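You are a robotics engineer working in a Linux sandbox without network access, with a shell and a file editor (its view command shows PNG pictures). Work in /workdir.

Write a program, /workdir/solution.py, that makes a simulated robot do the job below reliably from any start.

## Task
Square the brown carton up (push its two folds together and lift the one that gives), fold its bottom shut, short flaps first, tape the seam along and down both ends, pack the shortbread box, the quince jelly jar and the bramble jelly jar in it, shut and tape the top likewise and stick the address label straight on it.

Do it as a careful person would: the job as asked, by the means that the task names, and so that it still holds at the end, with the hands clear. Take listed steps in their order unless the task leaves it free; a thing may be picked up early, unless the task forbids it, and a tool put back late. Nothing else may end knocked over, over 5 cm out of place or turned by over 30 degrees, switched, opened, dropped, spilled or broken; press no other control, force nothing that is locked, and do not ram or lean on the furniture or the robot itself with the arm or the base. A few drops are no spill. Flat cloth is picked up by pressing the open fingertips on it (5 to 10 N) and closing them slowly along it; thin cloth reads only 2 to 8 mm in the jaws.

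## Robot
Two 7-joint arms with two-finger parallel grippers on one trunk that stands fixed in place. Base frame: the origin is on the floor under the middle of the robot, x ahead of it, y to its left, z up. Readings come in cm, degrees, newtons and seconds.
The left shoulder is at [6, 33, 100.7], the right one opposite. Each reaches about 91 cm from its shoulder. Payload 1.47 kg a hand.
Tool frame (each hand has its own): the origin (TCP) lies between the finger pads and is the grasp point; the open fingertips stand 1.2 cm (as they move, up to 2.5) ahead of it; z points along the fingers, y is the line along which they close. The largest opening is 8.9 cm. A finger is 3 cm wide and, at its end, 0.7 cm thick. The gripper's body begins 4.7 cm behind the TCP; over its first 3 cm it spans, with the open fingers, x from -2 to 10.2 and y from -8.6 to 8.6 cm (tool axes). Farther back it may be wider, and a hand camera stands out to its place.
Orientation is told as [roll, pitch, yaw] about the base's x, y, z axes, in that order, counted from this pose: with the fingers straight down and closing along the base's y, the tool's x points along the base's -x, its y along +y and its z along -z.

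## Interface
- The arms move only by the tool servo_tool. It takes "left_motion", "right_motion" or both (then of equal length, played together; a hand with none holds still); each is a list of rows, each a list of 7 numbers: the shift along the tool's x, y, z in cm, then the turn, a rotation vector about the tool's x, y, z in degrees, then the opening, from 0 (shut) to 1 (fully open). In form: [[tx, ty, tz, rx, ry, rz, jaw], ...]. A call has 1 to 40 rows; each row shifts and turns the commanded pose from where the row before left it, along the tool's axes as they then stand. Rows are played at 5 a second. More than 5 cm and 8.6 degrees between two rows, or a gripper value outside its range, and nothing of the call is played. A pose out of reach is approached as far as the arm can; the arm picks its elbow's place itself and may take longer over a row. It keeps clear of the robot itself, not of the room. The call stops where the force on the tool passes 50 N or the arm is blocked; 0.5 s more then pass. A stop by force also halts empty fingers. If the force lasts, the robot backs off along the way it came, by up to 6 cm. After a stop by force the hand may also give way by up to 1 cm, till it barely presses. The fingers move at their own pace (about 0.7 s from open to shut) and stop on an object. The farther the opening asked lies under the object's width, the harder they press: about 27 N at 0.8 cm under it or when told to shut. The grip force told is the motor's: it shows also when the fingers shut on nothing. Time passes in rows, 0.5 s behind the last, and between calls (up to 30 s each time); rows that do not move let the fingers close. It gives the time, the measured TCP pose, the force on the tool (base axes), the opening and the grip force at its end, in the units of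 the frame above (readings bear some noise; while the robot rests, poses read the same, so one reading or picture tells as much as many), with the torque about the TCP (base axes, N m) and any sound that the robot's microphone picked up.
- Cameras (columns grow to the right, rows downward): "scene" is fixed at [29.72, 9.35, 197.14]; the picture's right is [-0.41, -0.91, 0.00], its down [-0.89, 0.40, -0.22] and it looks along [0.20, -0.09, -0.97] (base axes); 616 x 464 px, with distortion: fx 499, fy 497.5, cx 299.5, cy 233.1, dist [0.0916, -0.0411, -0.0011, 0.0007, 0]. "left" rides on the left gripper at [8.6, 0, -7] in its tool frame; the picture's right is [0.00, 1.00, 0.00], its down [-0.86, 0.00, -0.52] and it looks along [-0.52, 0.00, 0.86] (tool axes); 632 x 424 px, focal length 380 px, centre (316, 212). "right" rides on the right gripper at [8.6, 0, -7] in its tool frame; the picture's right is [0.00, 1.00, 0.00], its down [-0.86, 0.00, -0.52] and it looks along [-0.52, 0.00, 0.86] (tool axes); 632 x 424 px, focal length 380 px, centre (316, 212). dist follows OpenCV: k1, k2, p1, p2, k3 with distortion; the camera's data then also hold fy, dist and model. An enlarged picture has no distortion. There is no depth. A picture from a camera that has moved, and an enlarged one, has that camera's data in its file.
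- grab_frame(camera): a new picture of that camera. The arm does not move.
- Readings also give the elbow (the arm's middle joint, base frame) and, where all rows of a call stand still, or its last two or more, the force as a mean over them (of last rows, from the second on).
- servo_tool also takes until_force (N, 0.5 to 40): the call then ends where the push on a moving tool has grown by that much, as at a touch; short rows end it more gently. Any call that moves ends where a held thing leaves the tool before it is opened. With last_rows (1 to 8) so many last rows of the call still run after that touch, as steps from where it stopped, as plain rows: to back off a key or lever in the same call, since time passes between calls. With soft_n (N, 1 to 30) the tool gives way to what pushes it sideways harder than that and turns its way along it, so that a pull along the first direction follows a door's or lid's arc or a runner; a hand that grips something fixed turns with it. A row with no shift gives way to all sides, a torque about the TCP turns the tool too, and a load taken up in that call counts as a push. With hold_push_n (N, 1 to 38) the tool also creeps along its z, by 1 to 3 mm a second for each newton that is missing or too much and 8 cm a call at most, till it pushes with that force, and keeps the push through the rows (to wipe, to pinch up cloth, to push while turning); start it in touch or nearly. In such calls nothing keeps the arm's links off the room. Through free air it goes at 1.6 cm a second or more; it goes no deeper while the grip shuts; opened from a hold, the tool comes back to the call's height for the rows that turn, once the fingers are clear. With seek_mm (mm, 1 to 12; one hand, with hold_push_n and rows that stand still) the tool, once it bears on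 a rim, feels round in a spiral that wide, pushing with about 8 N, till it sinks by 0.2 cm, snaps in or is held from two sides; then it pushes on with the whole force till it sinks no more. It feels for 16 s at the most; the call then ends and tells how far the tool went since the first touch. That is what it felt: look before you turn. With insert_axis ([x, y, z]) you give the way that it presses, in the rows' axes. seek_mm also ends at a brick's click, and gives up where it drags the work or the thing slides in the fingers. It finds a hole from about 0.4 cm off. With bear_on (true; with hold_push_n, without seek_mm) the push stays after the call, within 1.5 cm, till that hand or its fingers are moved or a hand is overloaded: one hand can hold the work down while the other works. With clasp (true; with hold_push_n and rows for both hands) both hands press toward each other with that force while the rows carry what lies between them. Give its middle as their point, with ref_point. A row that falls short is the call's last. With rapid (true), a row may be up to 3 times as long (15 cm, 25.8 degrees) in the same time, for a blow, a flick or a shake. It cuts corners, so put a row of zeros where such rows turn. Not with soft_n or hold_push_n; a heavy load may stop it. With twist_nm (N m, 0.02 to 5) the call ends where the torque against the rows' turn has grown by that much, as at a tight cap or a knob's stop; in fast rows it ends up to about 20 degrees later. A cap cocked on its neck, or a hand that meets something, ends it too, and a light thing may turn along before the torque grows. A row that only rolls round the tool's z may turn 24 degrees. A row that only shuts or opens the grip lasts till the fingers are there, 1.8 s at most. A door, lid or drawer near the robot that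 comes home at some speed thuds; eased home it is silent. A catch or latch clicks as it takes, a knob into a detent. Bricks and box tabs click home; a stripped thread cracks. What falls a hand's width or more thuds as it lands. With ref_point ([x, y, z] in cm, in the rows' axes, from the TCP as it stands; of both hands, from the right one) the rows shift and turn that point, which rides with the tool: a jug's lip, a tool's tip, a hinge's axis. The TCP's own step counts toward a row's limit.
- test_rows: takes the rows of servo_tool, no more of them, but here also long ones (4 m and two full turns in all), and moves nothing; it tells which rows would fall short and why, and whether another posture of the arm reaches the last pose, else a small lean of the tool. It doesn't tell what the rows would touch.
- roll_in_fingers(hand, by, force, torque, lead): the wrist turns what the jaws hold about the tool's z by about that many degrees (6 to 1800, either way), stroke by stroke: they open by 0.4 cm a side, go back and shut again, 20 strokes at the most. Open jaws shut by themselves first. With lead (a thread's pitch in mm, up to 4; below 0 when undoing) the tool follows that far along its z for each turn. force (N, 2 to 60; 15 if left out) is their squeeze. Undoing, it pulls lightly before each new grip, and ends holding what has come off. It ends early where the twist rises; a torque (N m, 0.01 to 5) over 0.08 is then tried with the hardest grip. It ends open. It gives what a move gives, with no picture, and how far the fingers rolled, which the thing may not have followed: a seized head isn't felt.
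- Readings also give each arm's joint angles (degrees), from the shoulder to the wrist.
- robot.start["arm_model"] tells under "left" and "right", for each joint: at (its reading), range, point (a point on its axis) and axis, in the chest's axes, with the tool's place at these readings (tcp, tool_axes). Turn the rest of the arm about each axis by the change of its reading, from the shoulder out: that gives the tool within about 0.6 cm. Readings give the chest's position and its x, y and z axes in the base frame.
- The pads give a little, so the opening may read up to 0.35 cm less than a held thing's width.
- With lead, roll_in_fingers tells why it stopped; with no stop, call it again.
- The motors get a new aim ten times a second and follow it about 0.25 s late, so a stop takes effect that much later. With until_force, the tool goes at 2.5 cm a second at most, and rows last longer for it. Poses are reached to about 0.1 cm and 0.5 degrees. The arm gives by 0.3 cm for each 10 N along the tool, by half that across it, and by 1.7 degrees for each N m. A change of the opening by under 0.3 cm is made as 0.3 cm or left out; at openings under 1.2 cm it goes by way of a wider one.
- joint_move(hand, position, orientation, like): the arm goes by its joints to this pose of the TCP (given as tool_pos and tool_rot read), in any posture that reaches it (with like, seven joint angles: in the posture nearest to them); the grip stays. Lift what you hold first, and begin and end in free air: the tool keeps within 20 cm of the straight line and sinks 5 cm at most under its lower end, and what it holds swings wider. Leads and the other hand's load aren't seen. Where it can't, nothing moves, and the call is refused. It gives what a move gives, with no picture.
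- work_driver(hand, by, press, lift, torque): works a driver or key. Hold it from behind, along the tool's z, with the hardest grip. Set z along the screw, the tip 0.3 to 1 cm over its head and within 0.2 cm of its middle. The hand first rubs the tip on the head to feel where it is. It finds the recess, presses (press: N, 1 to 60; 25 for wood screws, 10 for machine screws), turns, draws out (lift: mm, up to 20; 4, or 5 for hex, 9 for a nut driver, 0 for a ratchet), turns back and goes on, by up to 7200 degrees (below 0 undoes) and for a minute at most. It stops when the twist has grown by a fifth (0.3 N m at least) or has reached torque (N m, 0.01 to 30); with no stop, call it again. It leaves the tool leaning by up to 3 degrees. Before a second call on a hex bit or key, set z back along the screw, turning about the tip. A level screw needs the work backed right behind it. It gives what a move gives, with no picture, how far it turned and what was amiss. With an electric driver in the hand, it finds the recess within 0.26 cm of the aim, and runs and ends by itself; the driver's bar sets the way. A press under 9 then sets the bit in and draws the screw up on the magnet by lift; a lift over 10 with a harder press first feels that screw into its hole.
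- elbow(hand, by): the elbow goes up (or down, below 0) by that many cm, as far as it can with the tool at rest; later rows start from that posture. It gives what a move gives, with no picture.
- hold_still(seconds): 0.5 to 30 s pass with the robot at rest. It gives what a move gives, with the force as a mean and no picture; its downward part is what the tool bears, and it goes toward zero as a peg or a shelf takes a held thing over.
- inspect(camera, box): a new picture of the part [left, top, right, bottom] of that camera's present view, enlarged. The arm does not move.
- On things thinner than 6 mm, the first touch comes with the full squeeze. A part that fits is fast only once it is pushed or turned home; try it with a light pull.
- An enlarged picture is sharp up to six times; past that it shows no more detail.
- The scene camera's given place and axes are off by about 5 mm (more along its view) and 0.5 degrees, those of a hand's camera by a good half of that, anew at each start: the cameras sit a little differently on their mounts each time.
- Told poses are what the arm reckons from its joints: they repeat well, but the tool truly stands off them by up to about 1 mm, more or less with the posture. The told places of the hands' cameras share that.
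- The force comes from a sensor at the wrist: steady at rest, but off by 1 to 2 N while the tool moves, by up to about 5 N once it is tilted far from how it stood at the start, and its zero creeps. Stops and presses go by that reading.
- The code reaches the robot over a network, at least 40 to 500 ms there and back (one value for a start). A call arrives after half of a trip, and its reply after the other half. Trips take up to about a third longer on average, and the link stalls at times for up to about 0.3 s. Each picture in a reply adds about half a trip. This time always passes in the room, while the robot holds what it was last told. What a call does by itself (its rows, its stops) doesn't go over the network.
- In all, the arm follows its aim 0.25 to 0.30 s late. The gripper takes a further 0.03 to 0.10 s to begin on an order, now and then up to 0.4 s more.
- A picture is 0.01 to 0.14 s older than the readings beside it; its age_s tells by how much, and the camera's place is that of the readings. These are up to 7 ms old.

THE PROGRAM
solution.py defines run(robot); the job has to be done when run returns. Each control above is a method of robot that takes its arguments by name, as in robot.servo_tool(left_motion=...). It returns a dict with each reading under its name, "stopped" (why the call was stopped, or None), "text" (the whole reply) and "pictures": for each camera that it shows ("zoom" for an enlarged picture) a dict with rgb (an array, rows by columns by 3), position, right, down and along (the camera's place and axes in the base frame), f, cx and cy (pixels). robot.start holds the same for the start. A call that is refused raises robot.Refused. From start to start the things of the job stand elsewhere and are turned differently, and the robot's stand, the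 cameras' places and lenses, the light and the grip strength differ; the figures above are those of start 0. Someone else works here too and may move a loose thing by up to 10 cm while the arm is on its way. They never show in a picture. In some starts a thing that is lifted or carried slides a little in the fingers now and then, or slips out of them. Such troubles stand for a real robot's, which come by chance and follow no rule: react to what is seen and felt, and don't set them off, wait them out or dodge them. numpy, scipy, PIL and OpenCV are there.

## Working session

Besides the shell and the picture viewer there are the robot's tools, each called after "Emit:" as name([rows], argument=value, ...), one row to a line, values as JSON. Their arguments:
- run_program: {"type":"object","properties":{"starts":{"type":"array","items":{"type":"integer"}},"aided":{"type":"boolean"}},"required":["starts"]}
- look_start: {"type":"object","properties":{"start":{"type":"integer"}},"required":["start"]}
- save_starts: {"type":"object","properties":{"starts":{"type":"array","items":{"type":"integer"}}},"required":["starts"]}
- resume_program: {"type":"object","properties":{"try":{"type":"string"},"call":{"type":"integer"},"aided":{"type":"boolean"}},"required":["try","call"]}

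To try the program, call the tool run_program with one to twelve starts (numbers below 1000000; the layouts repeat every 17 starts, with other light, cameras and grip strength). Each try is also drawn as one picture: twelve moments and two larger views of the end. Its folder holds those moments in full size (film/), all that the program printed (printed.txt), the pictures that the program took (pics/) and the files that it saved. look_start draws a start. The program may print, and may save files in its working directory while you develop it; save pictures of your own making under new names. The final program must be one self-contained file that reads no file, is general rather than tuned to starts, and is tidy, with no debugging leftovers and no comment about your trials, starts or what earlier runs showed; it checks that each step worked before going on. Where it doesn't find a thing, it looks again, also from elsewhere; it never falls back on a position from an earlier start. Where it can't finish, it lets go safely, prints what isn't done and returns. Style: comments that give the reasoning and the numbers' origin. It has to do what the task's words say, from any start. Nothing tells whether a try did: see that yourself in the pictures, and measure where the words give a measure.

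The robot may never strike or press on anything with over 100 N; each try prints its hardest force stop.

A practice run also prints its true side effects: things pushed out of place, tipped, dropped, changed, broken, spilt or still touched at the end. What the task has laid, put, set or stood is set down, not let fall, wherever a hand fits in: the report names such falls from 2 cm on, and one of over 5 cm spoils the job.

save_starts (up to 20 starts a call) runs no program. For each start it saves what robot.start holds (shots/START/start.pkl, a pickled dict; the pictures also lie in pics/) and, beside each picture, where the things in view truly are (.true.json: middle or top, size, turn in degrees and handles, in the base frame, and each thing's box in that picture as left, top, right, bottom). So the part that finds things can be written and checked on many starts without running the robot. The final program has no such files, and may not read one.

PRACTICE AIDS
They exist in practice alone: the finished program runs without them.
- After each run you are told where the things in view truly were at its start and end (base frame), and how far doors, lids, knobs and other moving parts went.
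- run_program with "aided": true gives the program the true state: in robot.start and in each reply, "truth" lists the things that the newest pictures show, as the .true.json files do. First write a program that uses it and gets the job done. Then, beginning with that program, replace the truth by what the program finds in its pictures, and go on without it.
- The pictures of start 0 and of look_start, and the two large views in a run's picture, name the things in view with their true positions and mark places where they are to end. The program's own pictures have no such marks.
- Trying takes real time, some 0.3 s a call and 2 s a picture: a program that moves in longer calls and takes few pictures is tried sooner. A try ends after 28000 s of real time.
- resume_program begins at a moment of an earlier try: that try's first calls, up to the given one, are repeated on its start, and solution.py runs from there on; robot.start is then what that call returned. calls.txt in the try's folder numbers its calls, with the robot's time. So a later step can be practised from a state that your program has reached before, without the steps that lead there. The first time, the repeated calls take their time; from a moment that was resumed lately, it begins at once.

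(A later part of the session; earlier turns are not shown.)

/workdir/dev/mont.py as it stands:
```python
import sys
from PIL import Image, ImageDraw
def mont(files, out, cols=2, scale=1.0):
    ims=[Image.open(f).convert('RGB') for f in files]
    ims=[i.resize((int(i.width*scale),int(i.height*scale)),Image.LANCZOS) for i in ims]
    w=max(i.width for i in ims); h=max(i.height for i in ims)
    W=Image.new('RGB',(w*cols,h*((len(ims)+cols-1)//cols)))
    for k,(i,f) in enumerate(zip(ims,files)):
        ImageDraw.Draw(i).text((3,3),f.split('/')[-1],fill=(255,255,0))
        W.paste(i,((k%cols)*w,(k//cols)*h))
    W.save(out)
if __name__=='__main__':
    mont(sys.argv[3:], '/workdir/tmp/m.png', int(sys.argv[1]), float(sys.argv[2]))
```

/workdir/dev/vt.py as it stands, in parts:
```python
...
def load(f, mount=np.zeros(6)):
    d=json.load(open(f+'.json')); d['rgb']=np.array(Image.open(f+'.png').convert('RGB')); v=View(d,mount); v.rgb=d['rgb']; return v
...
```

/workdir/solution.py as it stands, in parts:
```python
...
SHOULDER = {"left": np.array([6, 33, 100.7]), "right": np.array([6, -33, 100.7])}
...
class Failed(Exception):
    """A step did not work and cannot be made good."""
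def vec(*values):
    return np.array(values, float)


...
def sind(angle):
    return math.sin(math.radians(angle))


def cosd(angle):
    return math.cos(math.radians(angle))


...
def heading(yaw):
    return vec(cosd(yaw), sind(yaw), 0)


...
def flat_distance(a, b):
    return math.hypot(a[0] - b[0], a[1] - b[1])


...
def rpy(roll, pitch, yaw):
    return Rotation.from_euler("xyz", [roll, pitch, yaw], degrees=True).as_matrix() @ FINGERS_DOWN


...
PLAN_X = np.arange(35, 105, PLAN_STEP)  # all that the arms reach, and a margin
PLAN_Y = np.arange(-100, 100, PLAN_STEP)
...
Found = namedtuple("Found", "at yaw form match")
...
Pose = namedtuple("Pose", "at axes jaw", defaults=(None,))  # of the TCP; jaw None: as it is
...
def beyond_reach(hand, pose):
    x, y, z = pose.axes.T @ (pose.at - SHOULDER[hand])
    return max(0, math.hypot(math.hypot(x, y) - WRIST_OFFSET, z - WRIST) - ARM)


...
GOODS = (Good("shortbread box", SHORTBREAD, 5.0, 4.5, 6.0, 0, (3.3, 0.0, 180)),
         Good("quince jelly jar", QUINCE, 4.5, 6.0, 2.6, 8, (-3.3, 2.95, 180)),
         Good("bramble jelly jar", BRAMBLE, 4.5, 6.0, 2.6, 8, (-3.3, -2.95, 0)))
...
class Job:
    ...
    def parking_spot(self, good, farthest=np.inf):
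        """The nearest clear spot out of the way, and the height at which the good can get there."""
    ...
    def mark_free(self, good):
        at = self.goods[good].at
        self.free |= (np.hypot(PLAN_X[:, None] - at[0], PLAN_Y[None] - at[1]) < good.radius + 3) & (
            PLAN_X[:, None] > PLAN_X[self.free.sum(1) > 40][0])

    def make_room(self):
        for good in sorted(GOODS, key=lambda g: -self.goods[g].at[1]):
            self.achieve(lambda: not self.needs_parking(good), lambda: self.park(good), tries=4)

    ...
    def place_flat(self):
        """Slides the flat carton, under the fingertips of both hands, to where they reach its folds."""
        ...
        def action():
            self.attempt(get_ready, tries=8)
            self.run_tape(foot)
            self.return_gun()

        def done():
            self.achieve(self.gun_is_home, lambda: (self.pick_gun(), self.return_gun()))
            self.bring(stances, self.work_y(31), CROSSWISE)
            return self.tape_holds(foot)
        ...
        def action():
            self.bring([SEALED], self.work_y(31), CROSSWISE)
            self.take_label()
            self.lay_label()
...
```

View /workdir/runs/105_start127/film.png

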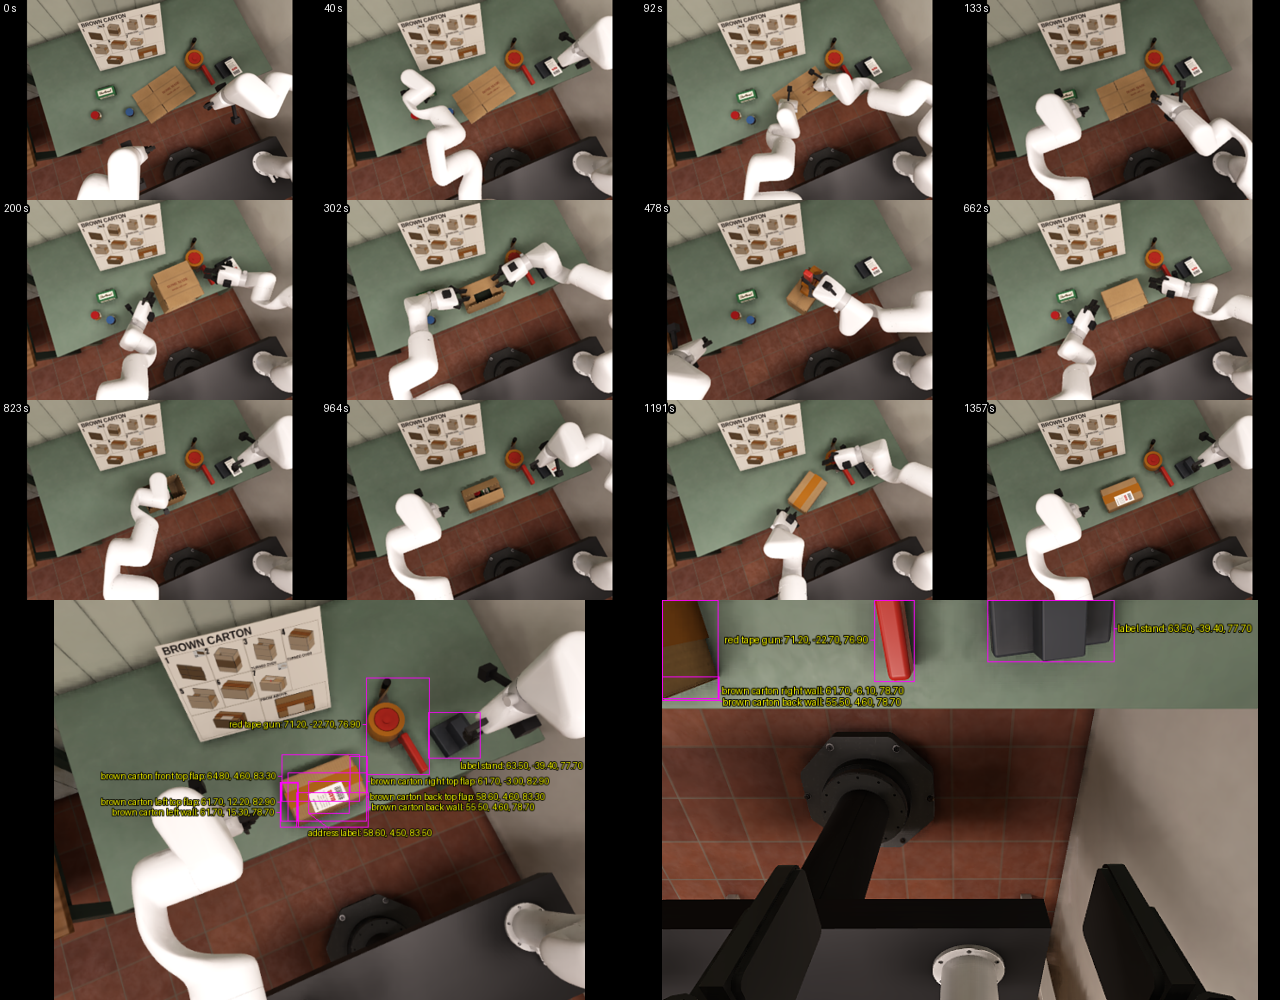

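```bash
cd /workdir; f=""; for d in runs/105_start*; do f="$f $(ls $d/v*_left.png | tail -1)"; done; python dev/mont.py 4 0.55 $f
```

```text
(no output)
```

View /workdir/tmp/m.png

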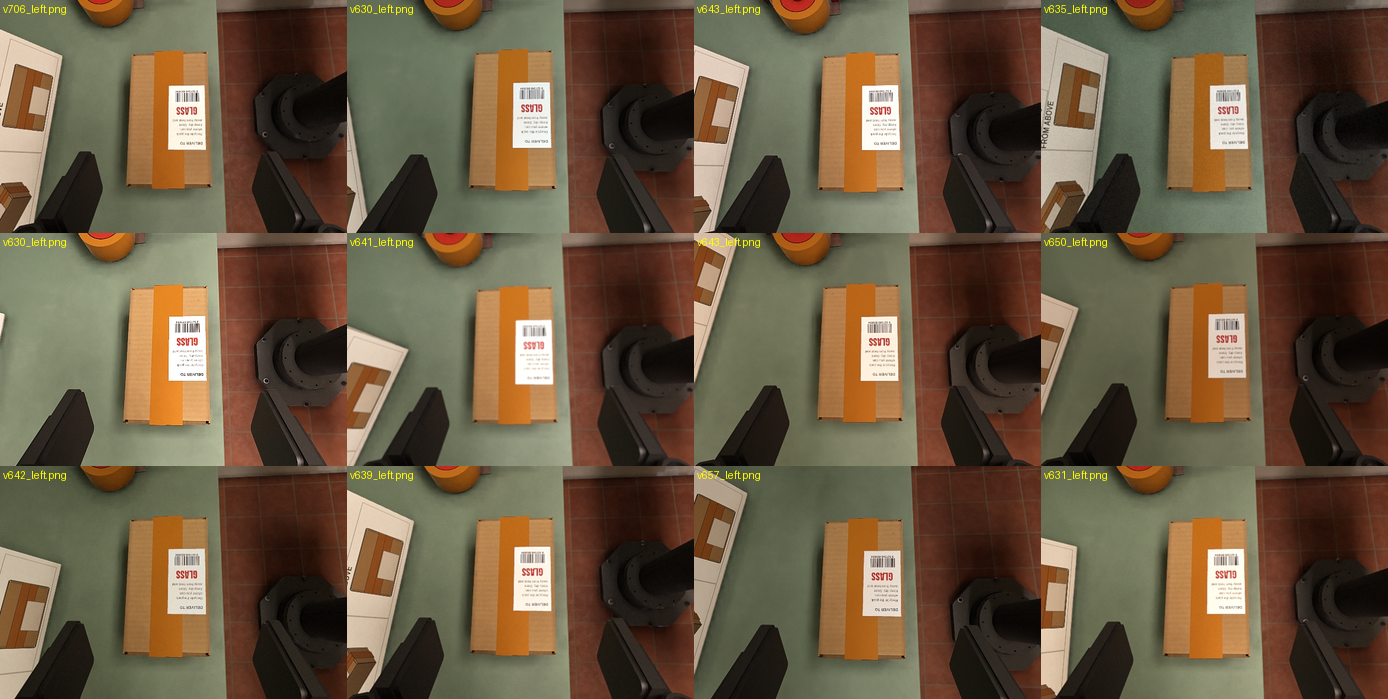

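```bash
cd /workdir; ls tmp | head -50; grep -rl "zoom" runs/*/calls.txt 2>/dev/null | head; grep -l "inspect" runs/*/calls.txt | head; tail -30 runs/105_start127/printed.txt | cut -c1-260
```

```text
card.png
e.py
hd300.txt
hd345.txt
m.png
m0.png
m1.png
m2.png
t.py
t1.py
t2.py
runs/002_start0/calls.txt
runs/003_start0/calls.txt
runs/015_start0/calls.txt
runs/017_start0/calls.txt
runs/018_start17/calls.txt
runs/019_start17/calls.txt
runs/020_start17/calls.txt
runs/037_start17/calls.txt
runs/038_start17/calls.txt
runs/039_start17/calls.txt
The carton is packed, taped and labelled.
```

View /workdir/tmp/card.png

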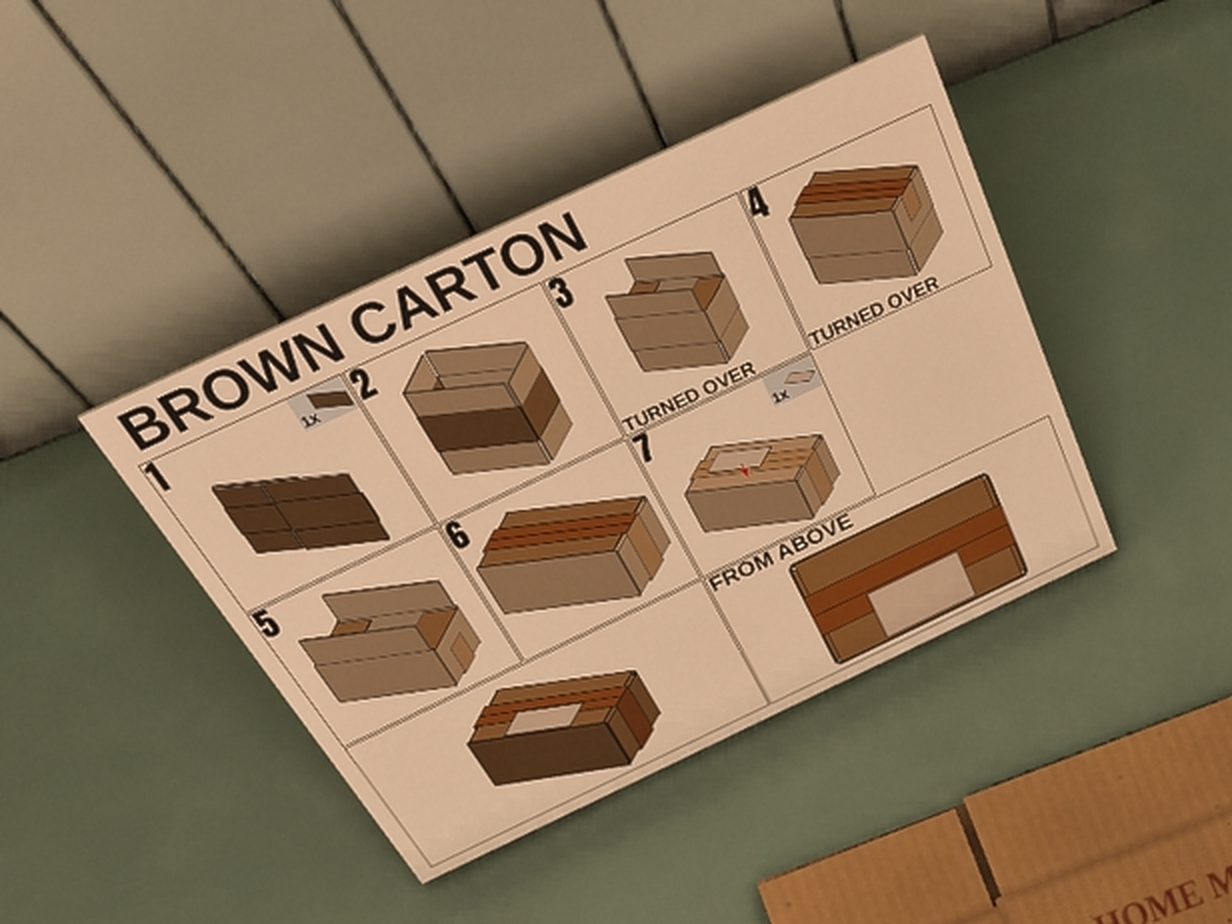

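```bash
cd /workdir; ls start0/pics shots | head -40; python - <<'E'
import json,glob
f=sorted(glob.glob('shots/*/pics/*scene*.true.json')+glob.glob('shots/*/*scene*.true.json'))[0]
d=json.load(open(f)); print(f, type(d))
for t in (d if isinstance(d,list) else d.get('things',d)):
    print(str(t)[:230])
E
```

```text
shots:
0
1
10
11
12
13
14
15
16
2
3
4
5
6
7
8
9

start0/pics:
000_left.json
000_left.png
000_right.json
000_right.png
000_scene.json
000_scene.png
shots/0/pics/000_scene.true.json <class 'dict'>
{'name': 'brown carton', 'centre': [69.4, 10.8, 74.2], 'size': [21.0, 9.1, 0.4], 'yaw': -93.0, 'tilt': 0, 'foot_top_z': [74.0, 74.3]}
{'name': 'shortbread box', 'centre': [64.6, 41.2, 76.2], 'size': [11.0, 5.0, 4.5], 'yaw': -163.0, 'tilt': 0, 'foot_top_z': [74.0, 78.5], 'box': [98, 249, 149, 299]}
{'name': 'brown carton inside', 'top': [65.5, 11.0, 80.3], 'size': [19.8, 10.8], 'yaw': -93.0}
{'name': 'quince jelly jar', 'centre': [55.6, 31.9, 77.0], 'size': [5.2, 5.2, 6.0], 'yaw': -65.0, 'tilt': 0, 'foot_top_z': [74.0, 80.0], 'box': [160, 281, 187, 303]}
{'name': 'bramble jelly jar', 'centre': [71.6, 27.9, 77.0], 'size': [5.2, 5.2, 6.0], 'yaw': -4.0, 'tilt': 0, 'foot_top_z': [74.0, 80.0], 'box': [152, 214, 178, 239]}
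{'name': 'address label', 'centre': [62.9, -43.2, 81.5], 'size': [5.6, 10.0, 0.0], 'yaw': -75.0, 'tilt': 0, 'foot_top_z': [81.4, 81.6], 'box': [418, 117, 463, 160]}
{'name': 'brown carton back bottom flap', 'centre': [61.3, -0.9, 75.0], 'handles': [[58.9, -4.2, 75.0]], 'moves': 'turns', 'axis': [-0.04, -1.0, 0.0], 'pivot': [64.3, -1.0, 75.0], 'now': 0.0, 'shut_open': [90.0, 0.0], 'box': [246,
{'name': 'brown carton back wall', 'centre': [68.9, -1.2, 75.0], 'moves': 'turns', 'axis': [-1.0, 0.04, 0.0], 'pivot': [68.4, -11.7, 74.8], 'now': 178.0, 'shut_open': [90.0, 0.0], 'box': [232, 162, 321, 223]}
{'name': 'brown carton front bottom flap', 'centre': [61.8, 11.1, 74.2], 'handles': [[59.7, 14.6, 74.2]], 'moves': 'turns', 'axis': [0.04, 1.0, 0.0], 'pivot': [64.9, 11.0, 74.2], 'now': 0.0, 'shut_open': [90.0, 0.0], 'box': [209, 
{'name': 'brown carton left bottom flap', 'centre': [62.4, 15.6, 74.8], 'handles': [[60.1, 13.8, 74.8]], 'moves': 'turns', 'axis': [-0.04, -1.0, 0.03], 'pivot': [65.4, 15.5, 74.8], 'now': 0.0, 'shut_open': [90.0, 0.0], 'box': [201
{'name': 'red tape gun', 'centre': [71.9, -23.8, 76.9], 'size': [30.7, 12.5, 5.8], 'yaw': 5.0, 'tilt': 0, 'foot_top_z': [74.0, 79.8], 'handles': [[62.7, -26.3, 76.9]], 'box': [320, 83, 380, 168]}
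{'name': 'brown carton back top flap', 'centre': [76.5, -1.5, 75.0], 'handles': [[78.7, -1.6, 75.0]], 'moves': 'turns', 'axis': [0.04, 1.0, 0.0], 'pivot': [73.4, -1.4, 75.0], 'now': 0.0, 'shut_open': [90.0, 0.0], 'box': [225, 142,
```

View /workdir/start0/pics/000_scene.png

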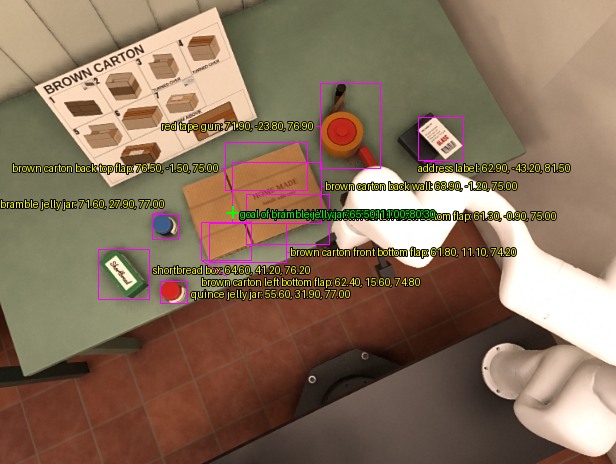

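```bash
cd /workdir; python - <<'E'
import json,glob
d=json.load(open('shots/0/pics/000_scene.true.json'))
print(d.keys())
for k,v in d.items():
    if k!='things': print(k, str(v)[:900])
print([t['name'] for t in d['things']])
E
cat src/dbg.py; cat dev/ed.py; python -m pyflakes src/../solution.py 2>&1 | head; which ruff flake8 pylint
```

```text
dict_keys(['time_s', 'things'])
time_s 0.0
['brown carton', 'shortbread box', 'brown carton inside', 'quince jelly jar', 'bramble jelly jar', 'address label', 'brown carton back bottom flap', 'brown carton back wall', 'brown carton front bottom flap', 'brown carton left bottom flap', 'red tape gun', 'brown carton back top flap']


# ======================= development overlay =======================
import json, pickle, base64, traceback, time
from PIL import Image
FIRST, LAST, STATE = 0, 99, None
#CONFIG
def log(*a):
    with open('log.txt', 'a') as f: print(*a, file=f)
class Spy:
    def __init__(s, r): s.r = r; s.start = r.start; s.Refused = r.Refused; s.n = 0; s.T = {}; s.pic = 0; s.t = 0
    def __getattr__(s, name):
        def call(**kw):
            import sys
            fr = sys._getframe(1); who = []
            while fr and len(who) < 2:
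                if fr.f_code.co_name not in ('move', 'go', 'shift', 'grip', 'approach', 'picture', 'look', 'travel', 'ready', '<listcomp>', '<lambda>', 'roll', 'press'): who.append(f'{fr.f_code.co_name}:{fr.f_lineno}')
                fr = fr.f_back
            try: r = getattr(s.r, name)(**kw)
            except s.Refused as e: s.n += 1; log(s.n, 'REFUSED', name, who, e); raise
            s.n += 1; f = lambda a, n=1: ','.join(f'{x:.{n}f}' for x in a)
            if name == 'grab_frame':
                p = r['pictures'][kw['camera']]; nm = f'v{s.n:03d}_{kw["camera"]}'
                json.dump({k: (v.tolist() if hasattr(v, 'tolist') else v) for k, v in p.items() if k != 'rgb'} | {'truth': r.get('truth')}, open(nm + '.json', 'w')); Image.fromarray(p['rgb']).save(nm + '.png')
                s.T.update({t['name']: t for t in r.get('truth') or []}); log(s.n, 'PIC', nm, who[0])
                return r
            hands = [h for h in HANDS if h + '_motion' in kw or kw.get('hand') == h]
            extra = [l[:150] for l in r['text'].split('\n') if not l.startswith(('left_', 'right_', 'chest', 't:', 'left joints', 'right joints', 'stops so far', 'hardest'))]
            log(s.n, f"[{r['t']:.0f}]", who[0], *[f"{h[0].upper()} {f(r[h+'_tool_pos'])} F {f(r[h+'_ft_force'], 0)} w{r[h+'_grip_width']:.1f} j {f(r[h+'_joint angles'], 0)}" for h in hands], *[e.replace('the force on the tool changed by as much as was asked; the commanded pose now is', 'TOUCH').replace('; the commanded pose is now the measured one', '') for e in extra])
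            return r
        return call
_find, _fit = find, fit
SPY = None
def fit(views, shape, table, pose, *a, **kw):
    r = _fit(views, shape, table, pose, *a, **kw)
    log('   FIT', shape.colour, f'lv{shape.level:.1f}', np.round(shape.form[:3], 0).tolist(), '->', np.round(r.at[:2], 2).tolist(), round(r.yaw, 1), np.round(r.form, 1 if len(r.form) < 5 else 0).tolist(), f'm{r.match:.2f}')
    return r
_see = Job.see_carton
def see(self, *shapes):
    try: return _see(self, *shapes)
    finally:
        c = SPY.T.get('brown carton')
        if c: log('   TRUE', c['centre'], c['yaw'], c['tilt'], *[''.join(w[0] for w in k.split()[2:]) + f"={t['now']:.0f}" for k, t in sorted(SPY.T.items()) if 'now' in t and abs(t['now']) > 2.5])
        SPY.T.clear()
Job.see_carton = see
_wd = Job.withdraw
def wd(self):
    import sys
    e = sys.exc_info()[1]
    if e: log('!! ', type(e).__name__, e, [f'{f.name}:{f.lineno}' for f in traceback.extract_tb(e.__traceback__)][-4:])
    _wd(self)
Job.withdraw = wd
_steps = Job.steps
def dump(job):
    d = dict(table=job.table, mounts=job.mounts, free=np.packbits(job.free).tobytes(), goods={g.name: tuple(f) for g, f in job.goods.items()}, **{k: tuple(getattr(job, k)) for k in ('carton', 'gun', 'label')})
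    d['extra'] = {k: tuple(v) for k, v in vars(job).items() if isinstance(v, Found) and k not in d}
    return base64.b85encode(__import__('zlib').compress(pickle.dumps(d))).decode()
def restore(job, text):
    d = pickle.loads(__import__('zlib').decompress(base64.b85decode(text)))
    job.table, job.mounts = d['table'], d['mounts']
    job.free = np.unpackbits(np.frombuffer(d['free'], np.uint8)).reshape(len(PLAN_X), -1) > 0
    job.goods = {g: Found(*d['goods'][g.name]) for g in GOODS if g.name in d['goods']}
    for k in ('carton', 'gun', 'label'): setattr(job, k, Found(*d[k]))
    for k, v in d['extra'].items(): setattr(job, k, Found(*v))
    for h in HANDS: job.arms.aim[h] = job.arms.aim[h]._replace(jaw=min(1, job.arms.width(h) / STROKE))
def steps(self):
    if STATE: restore(self, STATE[0]); SPY.n = STATE[1]
    def wrapped(i, name, f):
        def g():
            log('=====', i, name, 'call', SPY.n)
            if i: open(f'state{i}.txt', 'w').write(repr((dump(self), SPY.n)))
            f()
            if i == LAST: open(f'state{i+1}.txt', 'w').write(repr((dump(self), SPY.n)))
            if i == 1: log('   MOUNTS', round(self.table, 2), *[(np.degrees(m[:3]).round(2).tolist(), m[3:].round(2).tolist()) for m in self.mounts.values()])
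        return name, g
    return [wrapped(i, *s) for i, s in enumerate(_steps(self)) if FIRST <= i <= LAST]
Job.steps = steps
_run = run
def run(robot):
    global SPY
    SPY = Spy(robot); _run(SPY); log('===== end', SPY.n)
_ha = Job.see_handle
def ha(self):
    a = _ha(self); P = self.arms.measured('right'); t = SPY.T.get('red tape gun')
    log('   HANDLE', np.round(a, 2).tolist(), t and np.concatenate([P.axes.T @ (vec(*c) - P.at) for c in (t['centre'], t['handles'][0])]).round(1).tolist()); return a
Job.see_handle = ha
class Ed:
    def __init__(s, p): s.p = '/workdir/src/' + p; s.s = open(s.p).read()
    def __enter__(s): return s.rep
    def rep(s, a, b):
        assert s.s.count(a) == 1, (a, s.s.count(a)); s.s = s.s.replace(a, b)
    def __exit__(s, t, *a):
        if not t: open(s.p, 'w').write(s.s)
python3.13: No module named pyflakeswhich: no ruff in (/usr/local/sbin:/usr/local/bin:/usr/sbin:/usr/bin:/sbin:/bin)
which: no flake8 in (/usr/local/sbin:/usr/local/bin:/usr/sbin:/usr/bin:/sbin:/bin)
which: no pylint in (/usr/local/sbin:/usr/local/bin:/usr/sbin:/usr/bin:/sbin:/bin)
```

```bash
cd /workdir; python - <<'E'
import json,glob
import numpy as np
names=['brown carton','shortbread box','quince jelly jar','bramble jelly jar','red tape gun','address label','label stand']
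for s in range(17):
    T={}
    for f in glob.glob(f'shots/{s}/pics/*.true.json'):
        for t in json.load(open(f))['things']: T[t['name']]=t
    print(f'{s:2d}', ' | '.join((f"{T[n]['centre'][0]:5.1f},{T[n]['centre'][1]:5.1f},{T[n]['yaw']:4.0f}" if n in T else ' '*16) for n in names), T['brown carton']['foot_top_z'][0])
E
ls dev src
```

```text
 0  69.4, 10.8, -93 |  64.6, 41.2,-163 |  55.6, 31.9, -65 |  71.6, 27.9,  -4 |  71.9,-23.8,   5 |  62.9,-43.2, -75 |                  74.0
 1  61.6, 18.0, -82 |  65.6, 47.2,   8 |  61.3, 36.7, 139 |  77.8, 28.8, 150 |  71.9,-18.8,   5 |  61.9,-36.2, -78 |  64.5,-35.6, -78 74.0
 2  59.8,  9.5, -94 |  62.1, 31.8, -88 |  70.6, 38.7, -37 |  71.6, 25.7,  85 |                  |  65.9,-41.1, -65 |                  74.0
 3  65.5,  6.9,-107 |  72.4, 39.2,  94 |  64.6, 28.5,-107 |  76.4, 27.5, -69 |  71.9,-23.8,   5 |  65.5,-38.3,-100 |  68.1,-38.8,-100 74.0
 4  61.2, 10.4, -94 |  66.1, 31.8, 108 |  80.0, 28.0, -91 |  63.0, 46.3,  30 |  71.9,-23.8,   5 |  70.8,-40.8, -74 |                  74.0
 5  65.4,-17.5,-130 |  69.1,  5.6,-119 |  58.1,  1.5, -50 |  57.8, 17.1,-154 |                  |  65.4,-68.9, -94 |                  74.0
dev:
col.py
crop.py
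e1.py
e10.py
e11.py
e12.py
e13.py
e14.py
e15.py
e16.py
e17.py
e18.py
e19.py
e2.py
e20.py
e21.py
e22.py
e23.py
e24.py
e25.py
e26.py
e27.py
e28.py
e29.py
e3.py
e30.py
e31.py
e32.py
e33.py
e34.py
e35.py
e36.py
e37.py
e38.py
e39.py
e4.py
e40.py
e5.py
e6.py
e7.py
e8.py
e9.py
ed.py
eg.py
gunx.py
hd.py
k1.py
k2.py
k3.py
k4.py
k5.py
k6.py
k7.py
kin.py
lay.py
lay2.py
lib.py
lib0.py
mk
mont.py
pk.py
pr
steps.py
v1.py
v2.py
v3.py
v4.py
v5.py
v6.py
vt.py

src:
dbg.py
gl
lg
mk
p0_head.py
p1_see.py
p2_move.py
p3_job.py
sm
x1.py
x10.py
x2.py
x3.py
x4.py
x5.py
x6.py
x7.py
x8.py
x9.pyTraceback (most recent call last):
  File "<stdin>", line 8, in <module>
KeyError: 'brown carton'
```

```bash
cd /workdir; python - <<'E'
import json,glob
import numpy as np
names=['brown carton','shortbread box','quince jelly jar','bramble jelly jar','red tape gun','address label']
for s in range(17):
    T={}
    for f in glob.glob(f'shots/{s}/pics/*.true.json'):
        for t in json.load(open(f))['things']: T[t['name']]=t
    for d in sorted(glob.glob('runs/*_start*')):
        if int(d.split('start')[1])%17==s and all(n in T for n in names) is False:
            for f in sorted(glob.glob(d+'/v00*.json')):
                for t in json.load(open(f)).get('truth') or []: T.setdefault(t['name'],t)
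    print(f'{s:2d}', ' | '.join((f"{T[n]['centre'][0]:5.1f},{T[n]['centre'][1]:5.1f},{T[n]['yaw']:4.0f}" if n in T else ' '*16) for n in names))
E
```

```text
 0  69.4, 10.8, -93 |  64.6, 41.2,-163 |  55.6, 31.9, -65 |  71.6, 27.9,  -4 |  71.9,-23.8,   5 |  62.9,-43.2, -75
 1  61.6, 18.0, -82 |  65.6, 47.2,   8 |  61.3, 36.7, 139 |  77.8, 28.8, 150 |  71.9,-18.8,   5 |  61.9,-36.2, -78
 2  59.8,  9.5, -94 |  62.1, 31.8, -88 |  70.6, 38.7, -37 |  71.6, 25.7,  85 |  71.9,-23.8,   5 |  65.9,-41.1, -65
 3  65.5,  6.9,-107 |  72.4, 39.2,  94 |  64.6, 28.5,-107 |  76.4, 27.5, -69 |  71.9,-23.8,   5 |  65.5,-38.3,-100
 4  61.2, 10.4, -94 |  66.1, 31.8, 108 |  80.0, 28.0, -91 |  63.0, 46.3,  30 |  71.9,-23.8,   5 |  70.8,-40.8, -74
 5  65.4,-17.5,-130 |  69.1,  5.6,-119 |  58.1,  1.5, -50 |  57.8, 17.1,-154 |                  |  65.4,-68.9, -94
 6  66.4,  1.6, -69 |  75.1, 32.3,-120 |  60.0, 21.8,-177 |  70.8, 19.6,  42 |  71.9,-28.8,   5 |  70.4,-46.1,-116
 7  61.8, 20.3, -75 |  75.4, 40.4, -26 |  62.7, 39.0,  -6 |  57.9, 55.7,-175 |  71.9,-13.8,   5 |  66.7,-32.0,-125
 8  61.6,  8.4, -78 |  76.1, 34.0, -95 |  65.2, 43.5,  23 |  59.6, 25.1,  85 |  71.9,-23.8,   5 |  60.8,-39.8, -83
 9  63.1,  8.6, -84 |  75.5, 30.1,-141 |  63.8, 24.5, -90 |  60.6, 37.9,-154 |  71.9,-23.8,   5 |  65.4,-40.3,-126
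10  69.6, 13.1, -93 |  74.4, 40.1,  44 |  71.7, 29.5,  78 |  59.6, 46.8, 139 |  71.9,-18.8,   5 |  72.6,-37.1, -77
11  63.3, 10.5, -78 |  75.7, 28.1, -73 |  62.1, 31.0,-106 |  61.1, 40.5,  42 |  71.9,-23.8,   5 |  59.4,-41.9,-114
12  63.1,  5.5, -93 |  80.2, 31.0, -96 |  64.6, 27.2,  -2 |  59.7, 41.1,  84 |  71.9,-23.8,   5 |  76.6,-40.1, -84
13  69.0, 15.5,-103 |  78.0, 35.6, 115 |  63.5, 36.3,   1 |  57.3, 51.8,-129 |  71.9,-18.8,   5 |  61.2,-36.4, -59
14  62.9, -3.2, -96 |  78.1, 17.1,  78 |  58.7, 18.5, -88 |  56.5, 30.4,  97 |  71.9,-33.8,   5 |  73.0,-49.1, -88
15  69.1, 20.0,-120 |  74.0, 40.6, 155 |  59.2, 42.4,-111 |  63.5, 53.9,  61 |  71.9,-13.8,   5 |  73.9,-29.9,-111
16  64.0,-14.7,-119 |  64.9, 14.6, -12 |  68.5,  5.4,-150 |  69.6, 27.0,-109 |  71.9,-43.8,   5 |  59.7,-60.7, -87
```

```bash
cd /workdir; src/mk final; cat > dev/fm.py <<'E'
import sys, glob, pickle, base64, zlib, numpy as np, cv2
sys.path.insert(0,'/workdir')
from solution import *
def state(d,n=1):
    t=eval(open(f'{d}/state{n}.txt').read())[0]
    return pickle.loads(zlib.decompress(base64.b85decode(t)))
if __name__=='__main__':
    ims=[]
    for lay in (0,7,15,5):
        d=[d for d in sorted(glob.glob('/workdir/runs/*_start*')) if int(d.split('start')[1])%17==lay and glob.glob(d+'/state1.txt')][-1]
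        s=state(d); f=np.unpackbits(np.frombuffer(s['free'],np.uint8)).reshape(len(PLAN_X),-1)
        print(d, 'y range', PLAN_Y[f.sum(0)>10][[0,-1]], 'x range', PLAN_X[f.sum(1)>40][[0,-1]], {k:np.round(v[0][:2],1).tolist() for k,v in s['goods'].items()})
        ims.append(cv2.resize((f[::-1,::-1]*200+30).astype(np.uint8),None,fx=2,fy=1.5,interpolation=cv2.INTER_NEAREST))
    cv2.imwrite('/workdir/tmp/m.png',np.vstack(ims))
E
python dev/fm.py
```

```text
/workdir/runs/105_start136 y range [-64.  71.] x range [52. 94.] {'shortbread box': [64.6, 41.5], 'quince jelly jar': [56.4, 50.0], 'bramble jelly jar': [71.4, 28.1]}
/workdir/runs/091_start126 y range [-54.5  76. ] x range [52. 94.] {'shortbread box': [72.0, 49.8], 'quince jelly jar': [70.1, 38.0], 'bramble jelly jar': [57.9, 55.1]}
/workdir/runs/105_start134 y range [-55.  76.] x range [52. 94.] {'shortbread box': [74.0, 40.5], 'quince jelly jar': [59.0, 46.0], 'bramble jelly jar': [63.4, 53.6]}
/workdir/runs/091_start5 y range [-78.  41.] x range [52. 94.] {'shortbread box': [73.6, 21.4], 'quince jelly jar': [65.4, 30.0], 'bramble jelly jar': [57.9, 26.3]}
```

View /workdir/tmp/m.png

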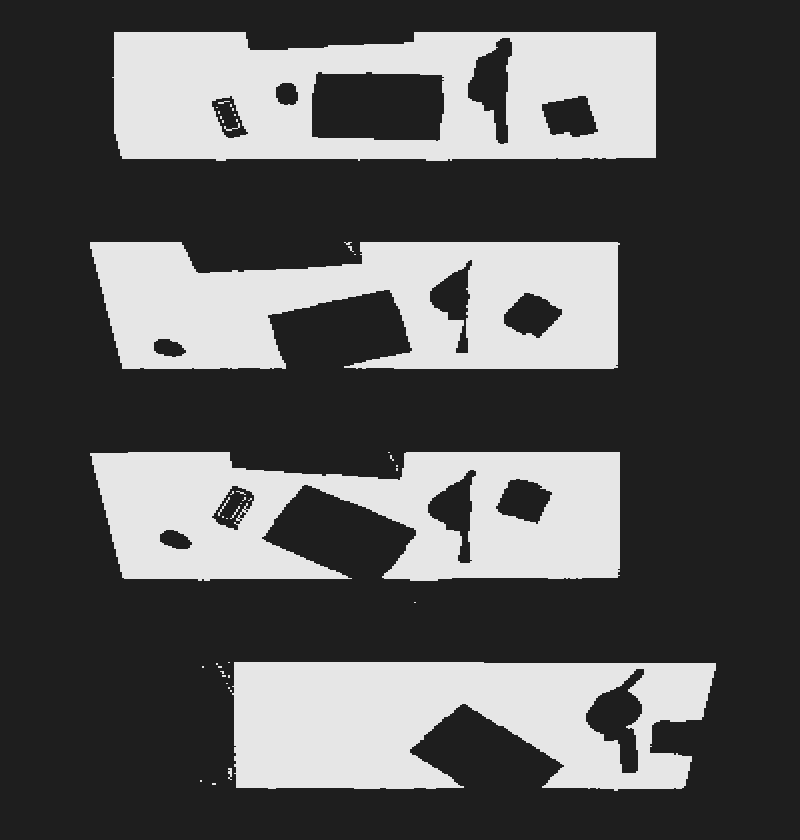

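```bash
cd /workdir; cat > dev/mc.py <<'E'
import sys, numpy as np, collections
sys.path.insert(0,'/workdir')
from solution import *
rng=np.random.default_rng(1)
GX,GY=np.meshgrid(PLAN_X,PLAN_Y,indexing='ij')
def rect(c,yaw,a,b,px=GX,py=GY):
    u=(px-c[0])*cosd(yaw)+(py-c[1])*sind(yaw); v=-(px-c[0])*sind(yaw)+(py-c[1])*cosd(yaw)
    return (abs(u)<a)&(abs(v)<b)
def layout(off):
    while True:
        c=vec(rng.uniform(59,70),rng.uniform(5,13.5)+off,74); yaw=rng.uniform(-132,-62)
        mid=c+heading(yaw)*6; G={}
        for g in GOODS:
            for _ in range(100):
                p=vec(rng.uniform(62 if g.shape.period else 55.5,80.5),rng.uniform(22,48)+off,74)
                if flat_distance(p,SHOULDER['left'])>80: continue
                if rect(mid,yaw,16.5+g.radius*0.8+1,10.6+g.radius*.8+1,p[0],p[1]): continue
                if all(flat_distance(p,f.at)>g.radius+o.radius+2.5 for o,f in G.items()): G[g]=Found(p,rng.uniform(-180,180) if g.shape.period else 0,(),1); break
        if len(G)==3: return c,yaw,mid,G
class A:
    def __init__(s): s.worst=0; s.aim={'left':Pose(vec(55,30,100),rpy(0,0,180),1)}
    def go(s,h,*P,**k):
        for p in P: s.worst=max(s.worst,beyond_reach(h,p))
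    def move(s,step=0,swing=0,touch=0,**k):
        for h,P in k.items(): s.go(h,*P)
    approach=move
    def press(s,*a,**k): return 1.5
    def force(s,h): return 0
class J(Job):
    def __init__(s,off):
        s.arms=A(); s.table=74.; c,yaw,mid,s.goods=layout(off); s.carton=Found(c,yaw,(2,),1); s.gun=Found(vec(62.7,-26.3+off,74),5,(),1)
        s.free=(GX>52)&(GX<94)&(GY>-64+off)&(GY<71+off)&(GY<VIEW+(GX-52)*0.2)&~rect(mid,yaw,16.7,10.8)&~rect((92,14+off),90,22,6)
        for g,f in s.goods.items(): s.free&=~rect(f.at,f.yaw,g.radius+.5,3.2)
        s.parked=0
    def achieve(s,done,action,tries=3):
        for _ in range(tries):
            if done(): return
            action()
        if not done(): raise Failed('loop')
    def park(s,g):
        s.mark_free(g); spot,lift=s.parking_spot(g); s.goods[g]=s.goods[g]._replace(at=spot); s.parked+=1
VIEW=69
for off in range(-40,26,5):
    n=collections.Counter(); w=[]
    for k in range(60):
        j=J(off)
        try: j.make_room()
        except Failed as e: n[str(e)[-30:]]+=1
        j.place_flat(); w.append(j.arms.worst)
    print(off,dict(n),'flat reach short: share>0.5 %.2f max %.1f'%(np.mean(np.array(w)>0.5),max(w)))
E
python dev/mc.py
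```

```text
-40 {'put the quince jelly jar aside': 13, 'o put the shortbread box aside': 44, 'ut the bramble jelly jar aside': 3} flat reach short: share>0.5 1.00 max 11.6
-35 {'o put the shortbread box aside': 22, 'put the quince jelly jar aside': 3, 'ut the bramble jelly jar aside': 4} flat reach short: share>0.5 0.67 max 8.2
-30 {'ut the bramble jelly jar aside': 1, 'put the quince jelly jar aside': 1} flat reach short: share>0.5 0.32 max 6.9
-25 {} flat reach short: share>0.5 0.03 max 2.5
-20 {} flat reach short: share>0.5 0.00 max 0.0
-15 {} flat reach short: share>0.5 0.00 max 0.0
-10 {} flat reach short: share>0.5 0.00 max 0.0
-5 {} flat reach short: share>0.5 0.00 max 0.0
0 {} flat reach short: share>0.5 0.00 max 0.0
5 {} flat reach short: share>0.5 0.00 max 0.0
10 {'o put the shortbread box aside': 4} flat reach short: share>0.5 0.02 max 0.6
15 {'o put the shortbread box aside': 14} flat reach short: share>0.5 0.07 max 3.8
20 {'o put the shortbread box aside': 32, 'ut the bramble jelly jar aside': 5, 'put the quince jelly jar aside': 1} flat reach short: share>0.5 0.18 max 4.7
25 {'put the quince jelly jar aside': 6, 'o put the shortbread box aside': 45, 'ut the bramble jelly jar aside': 4} flat reach short: share>0.5 0.40 max 9.2
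```

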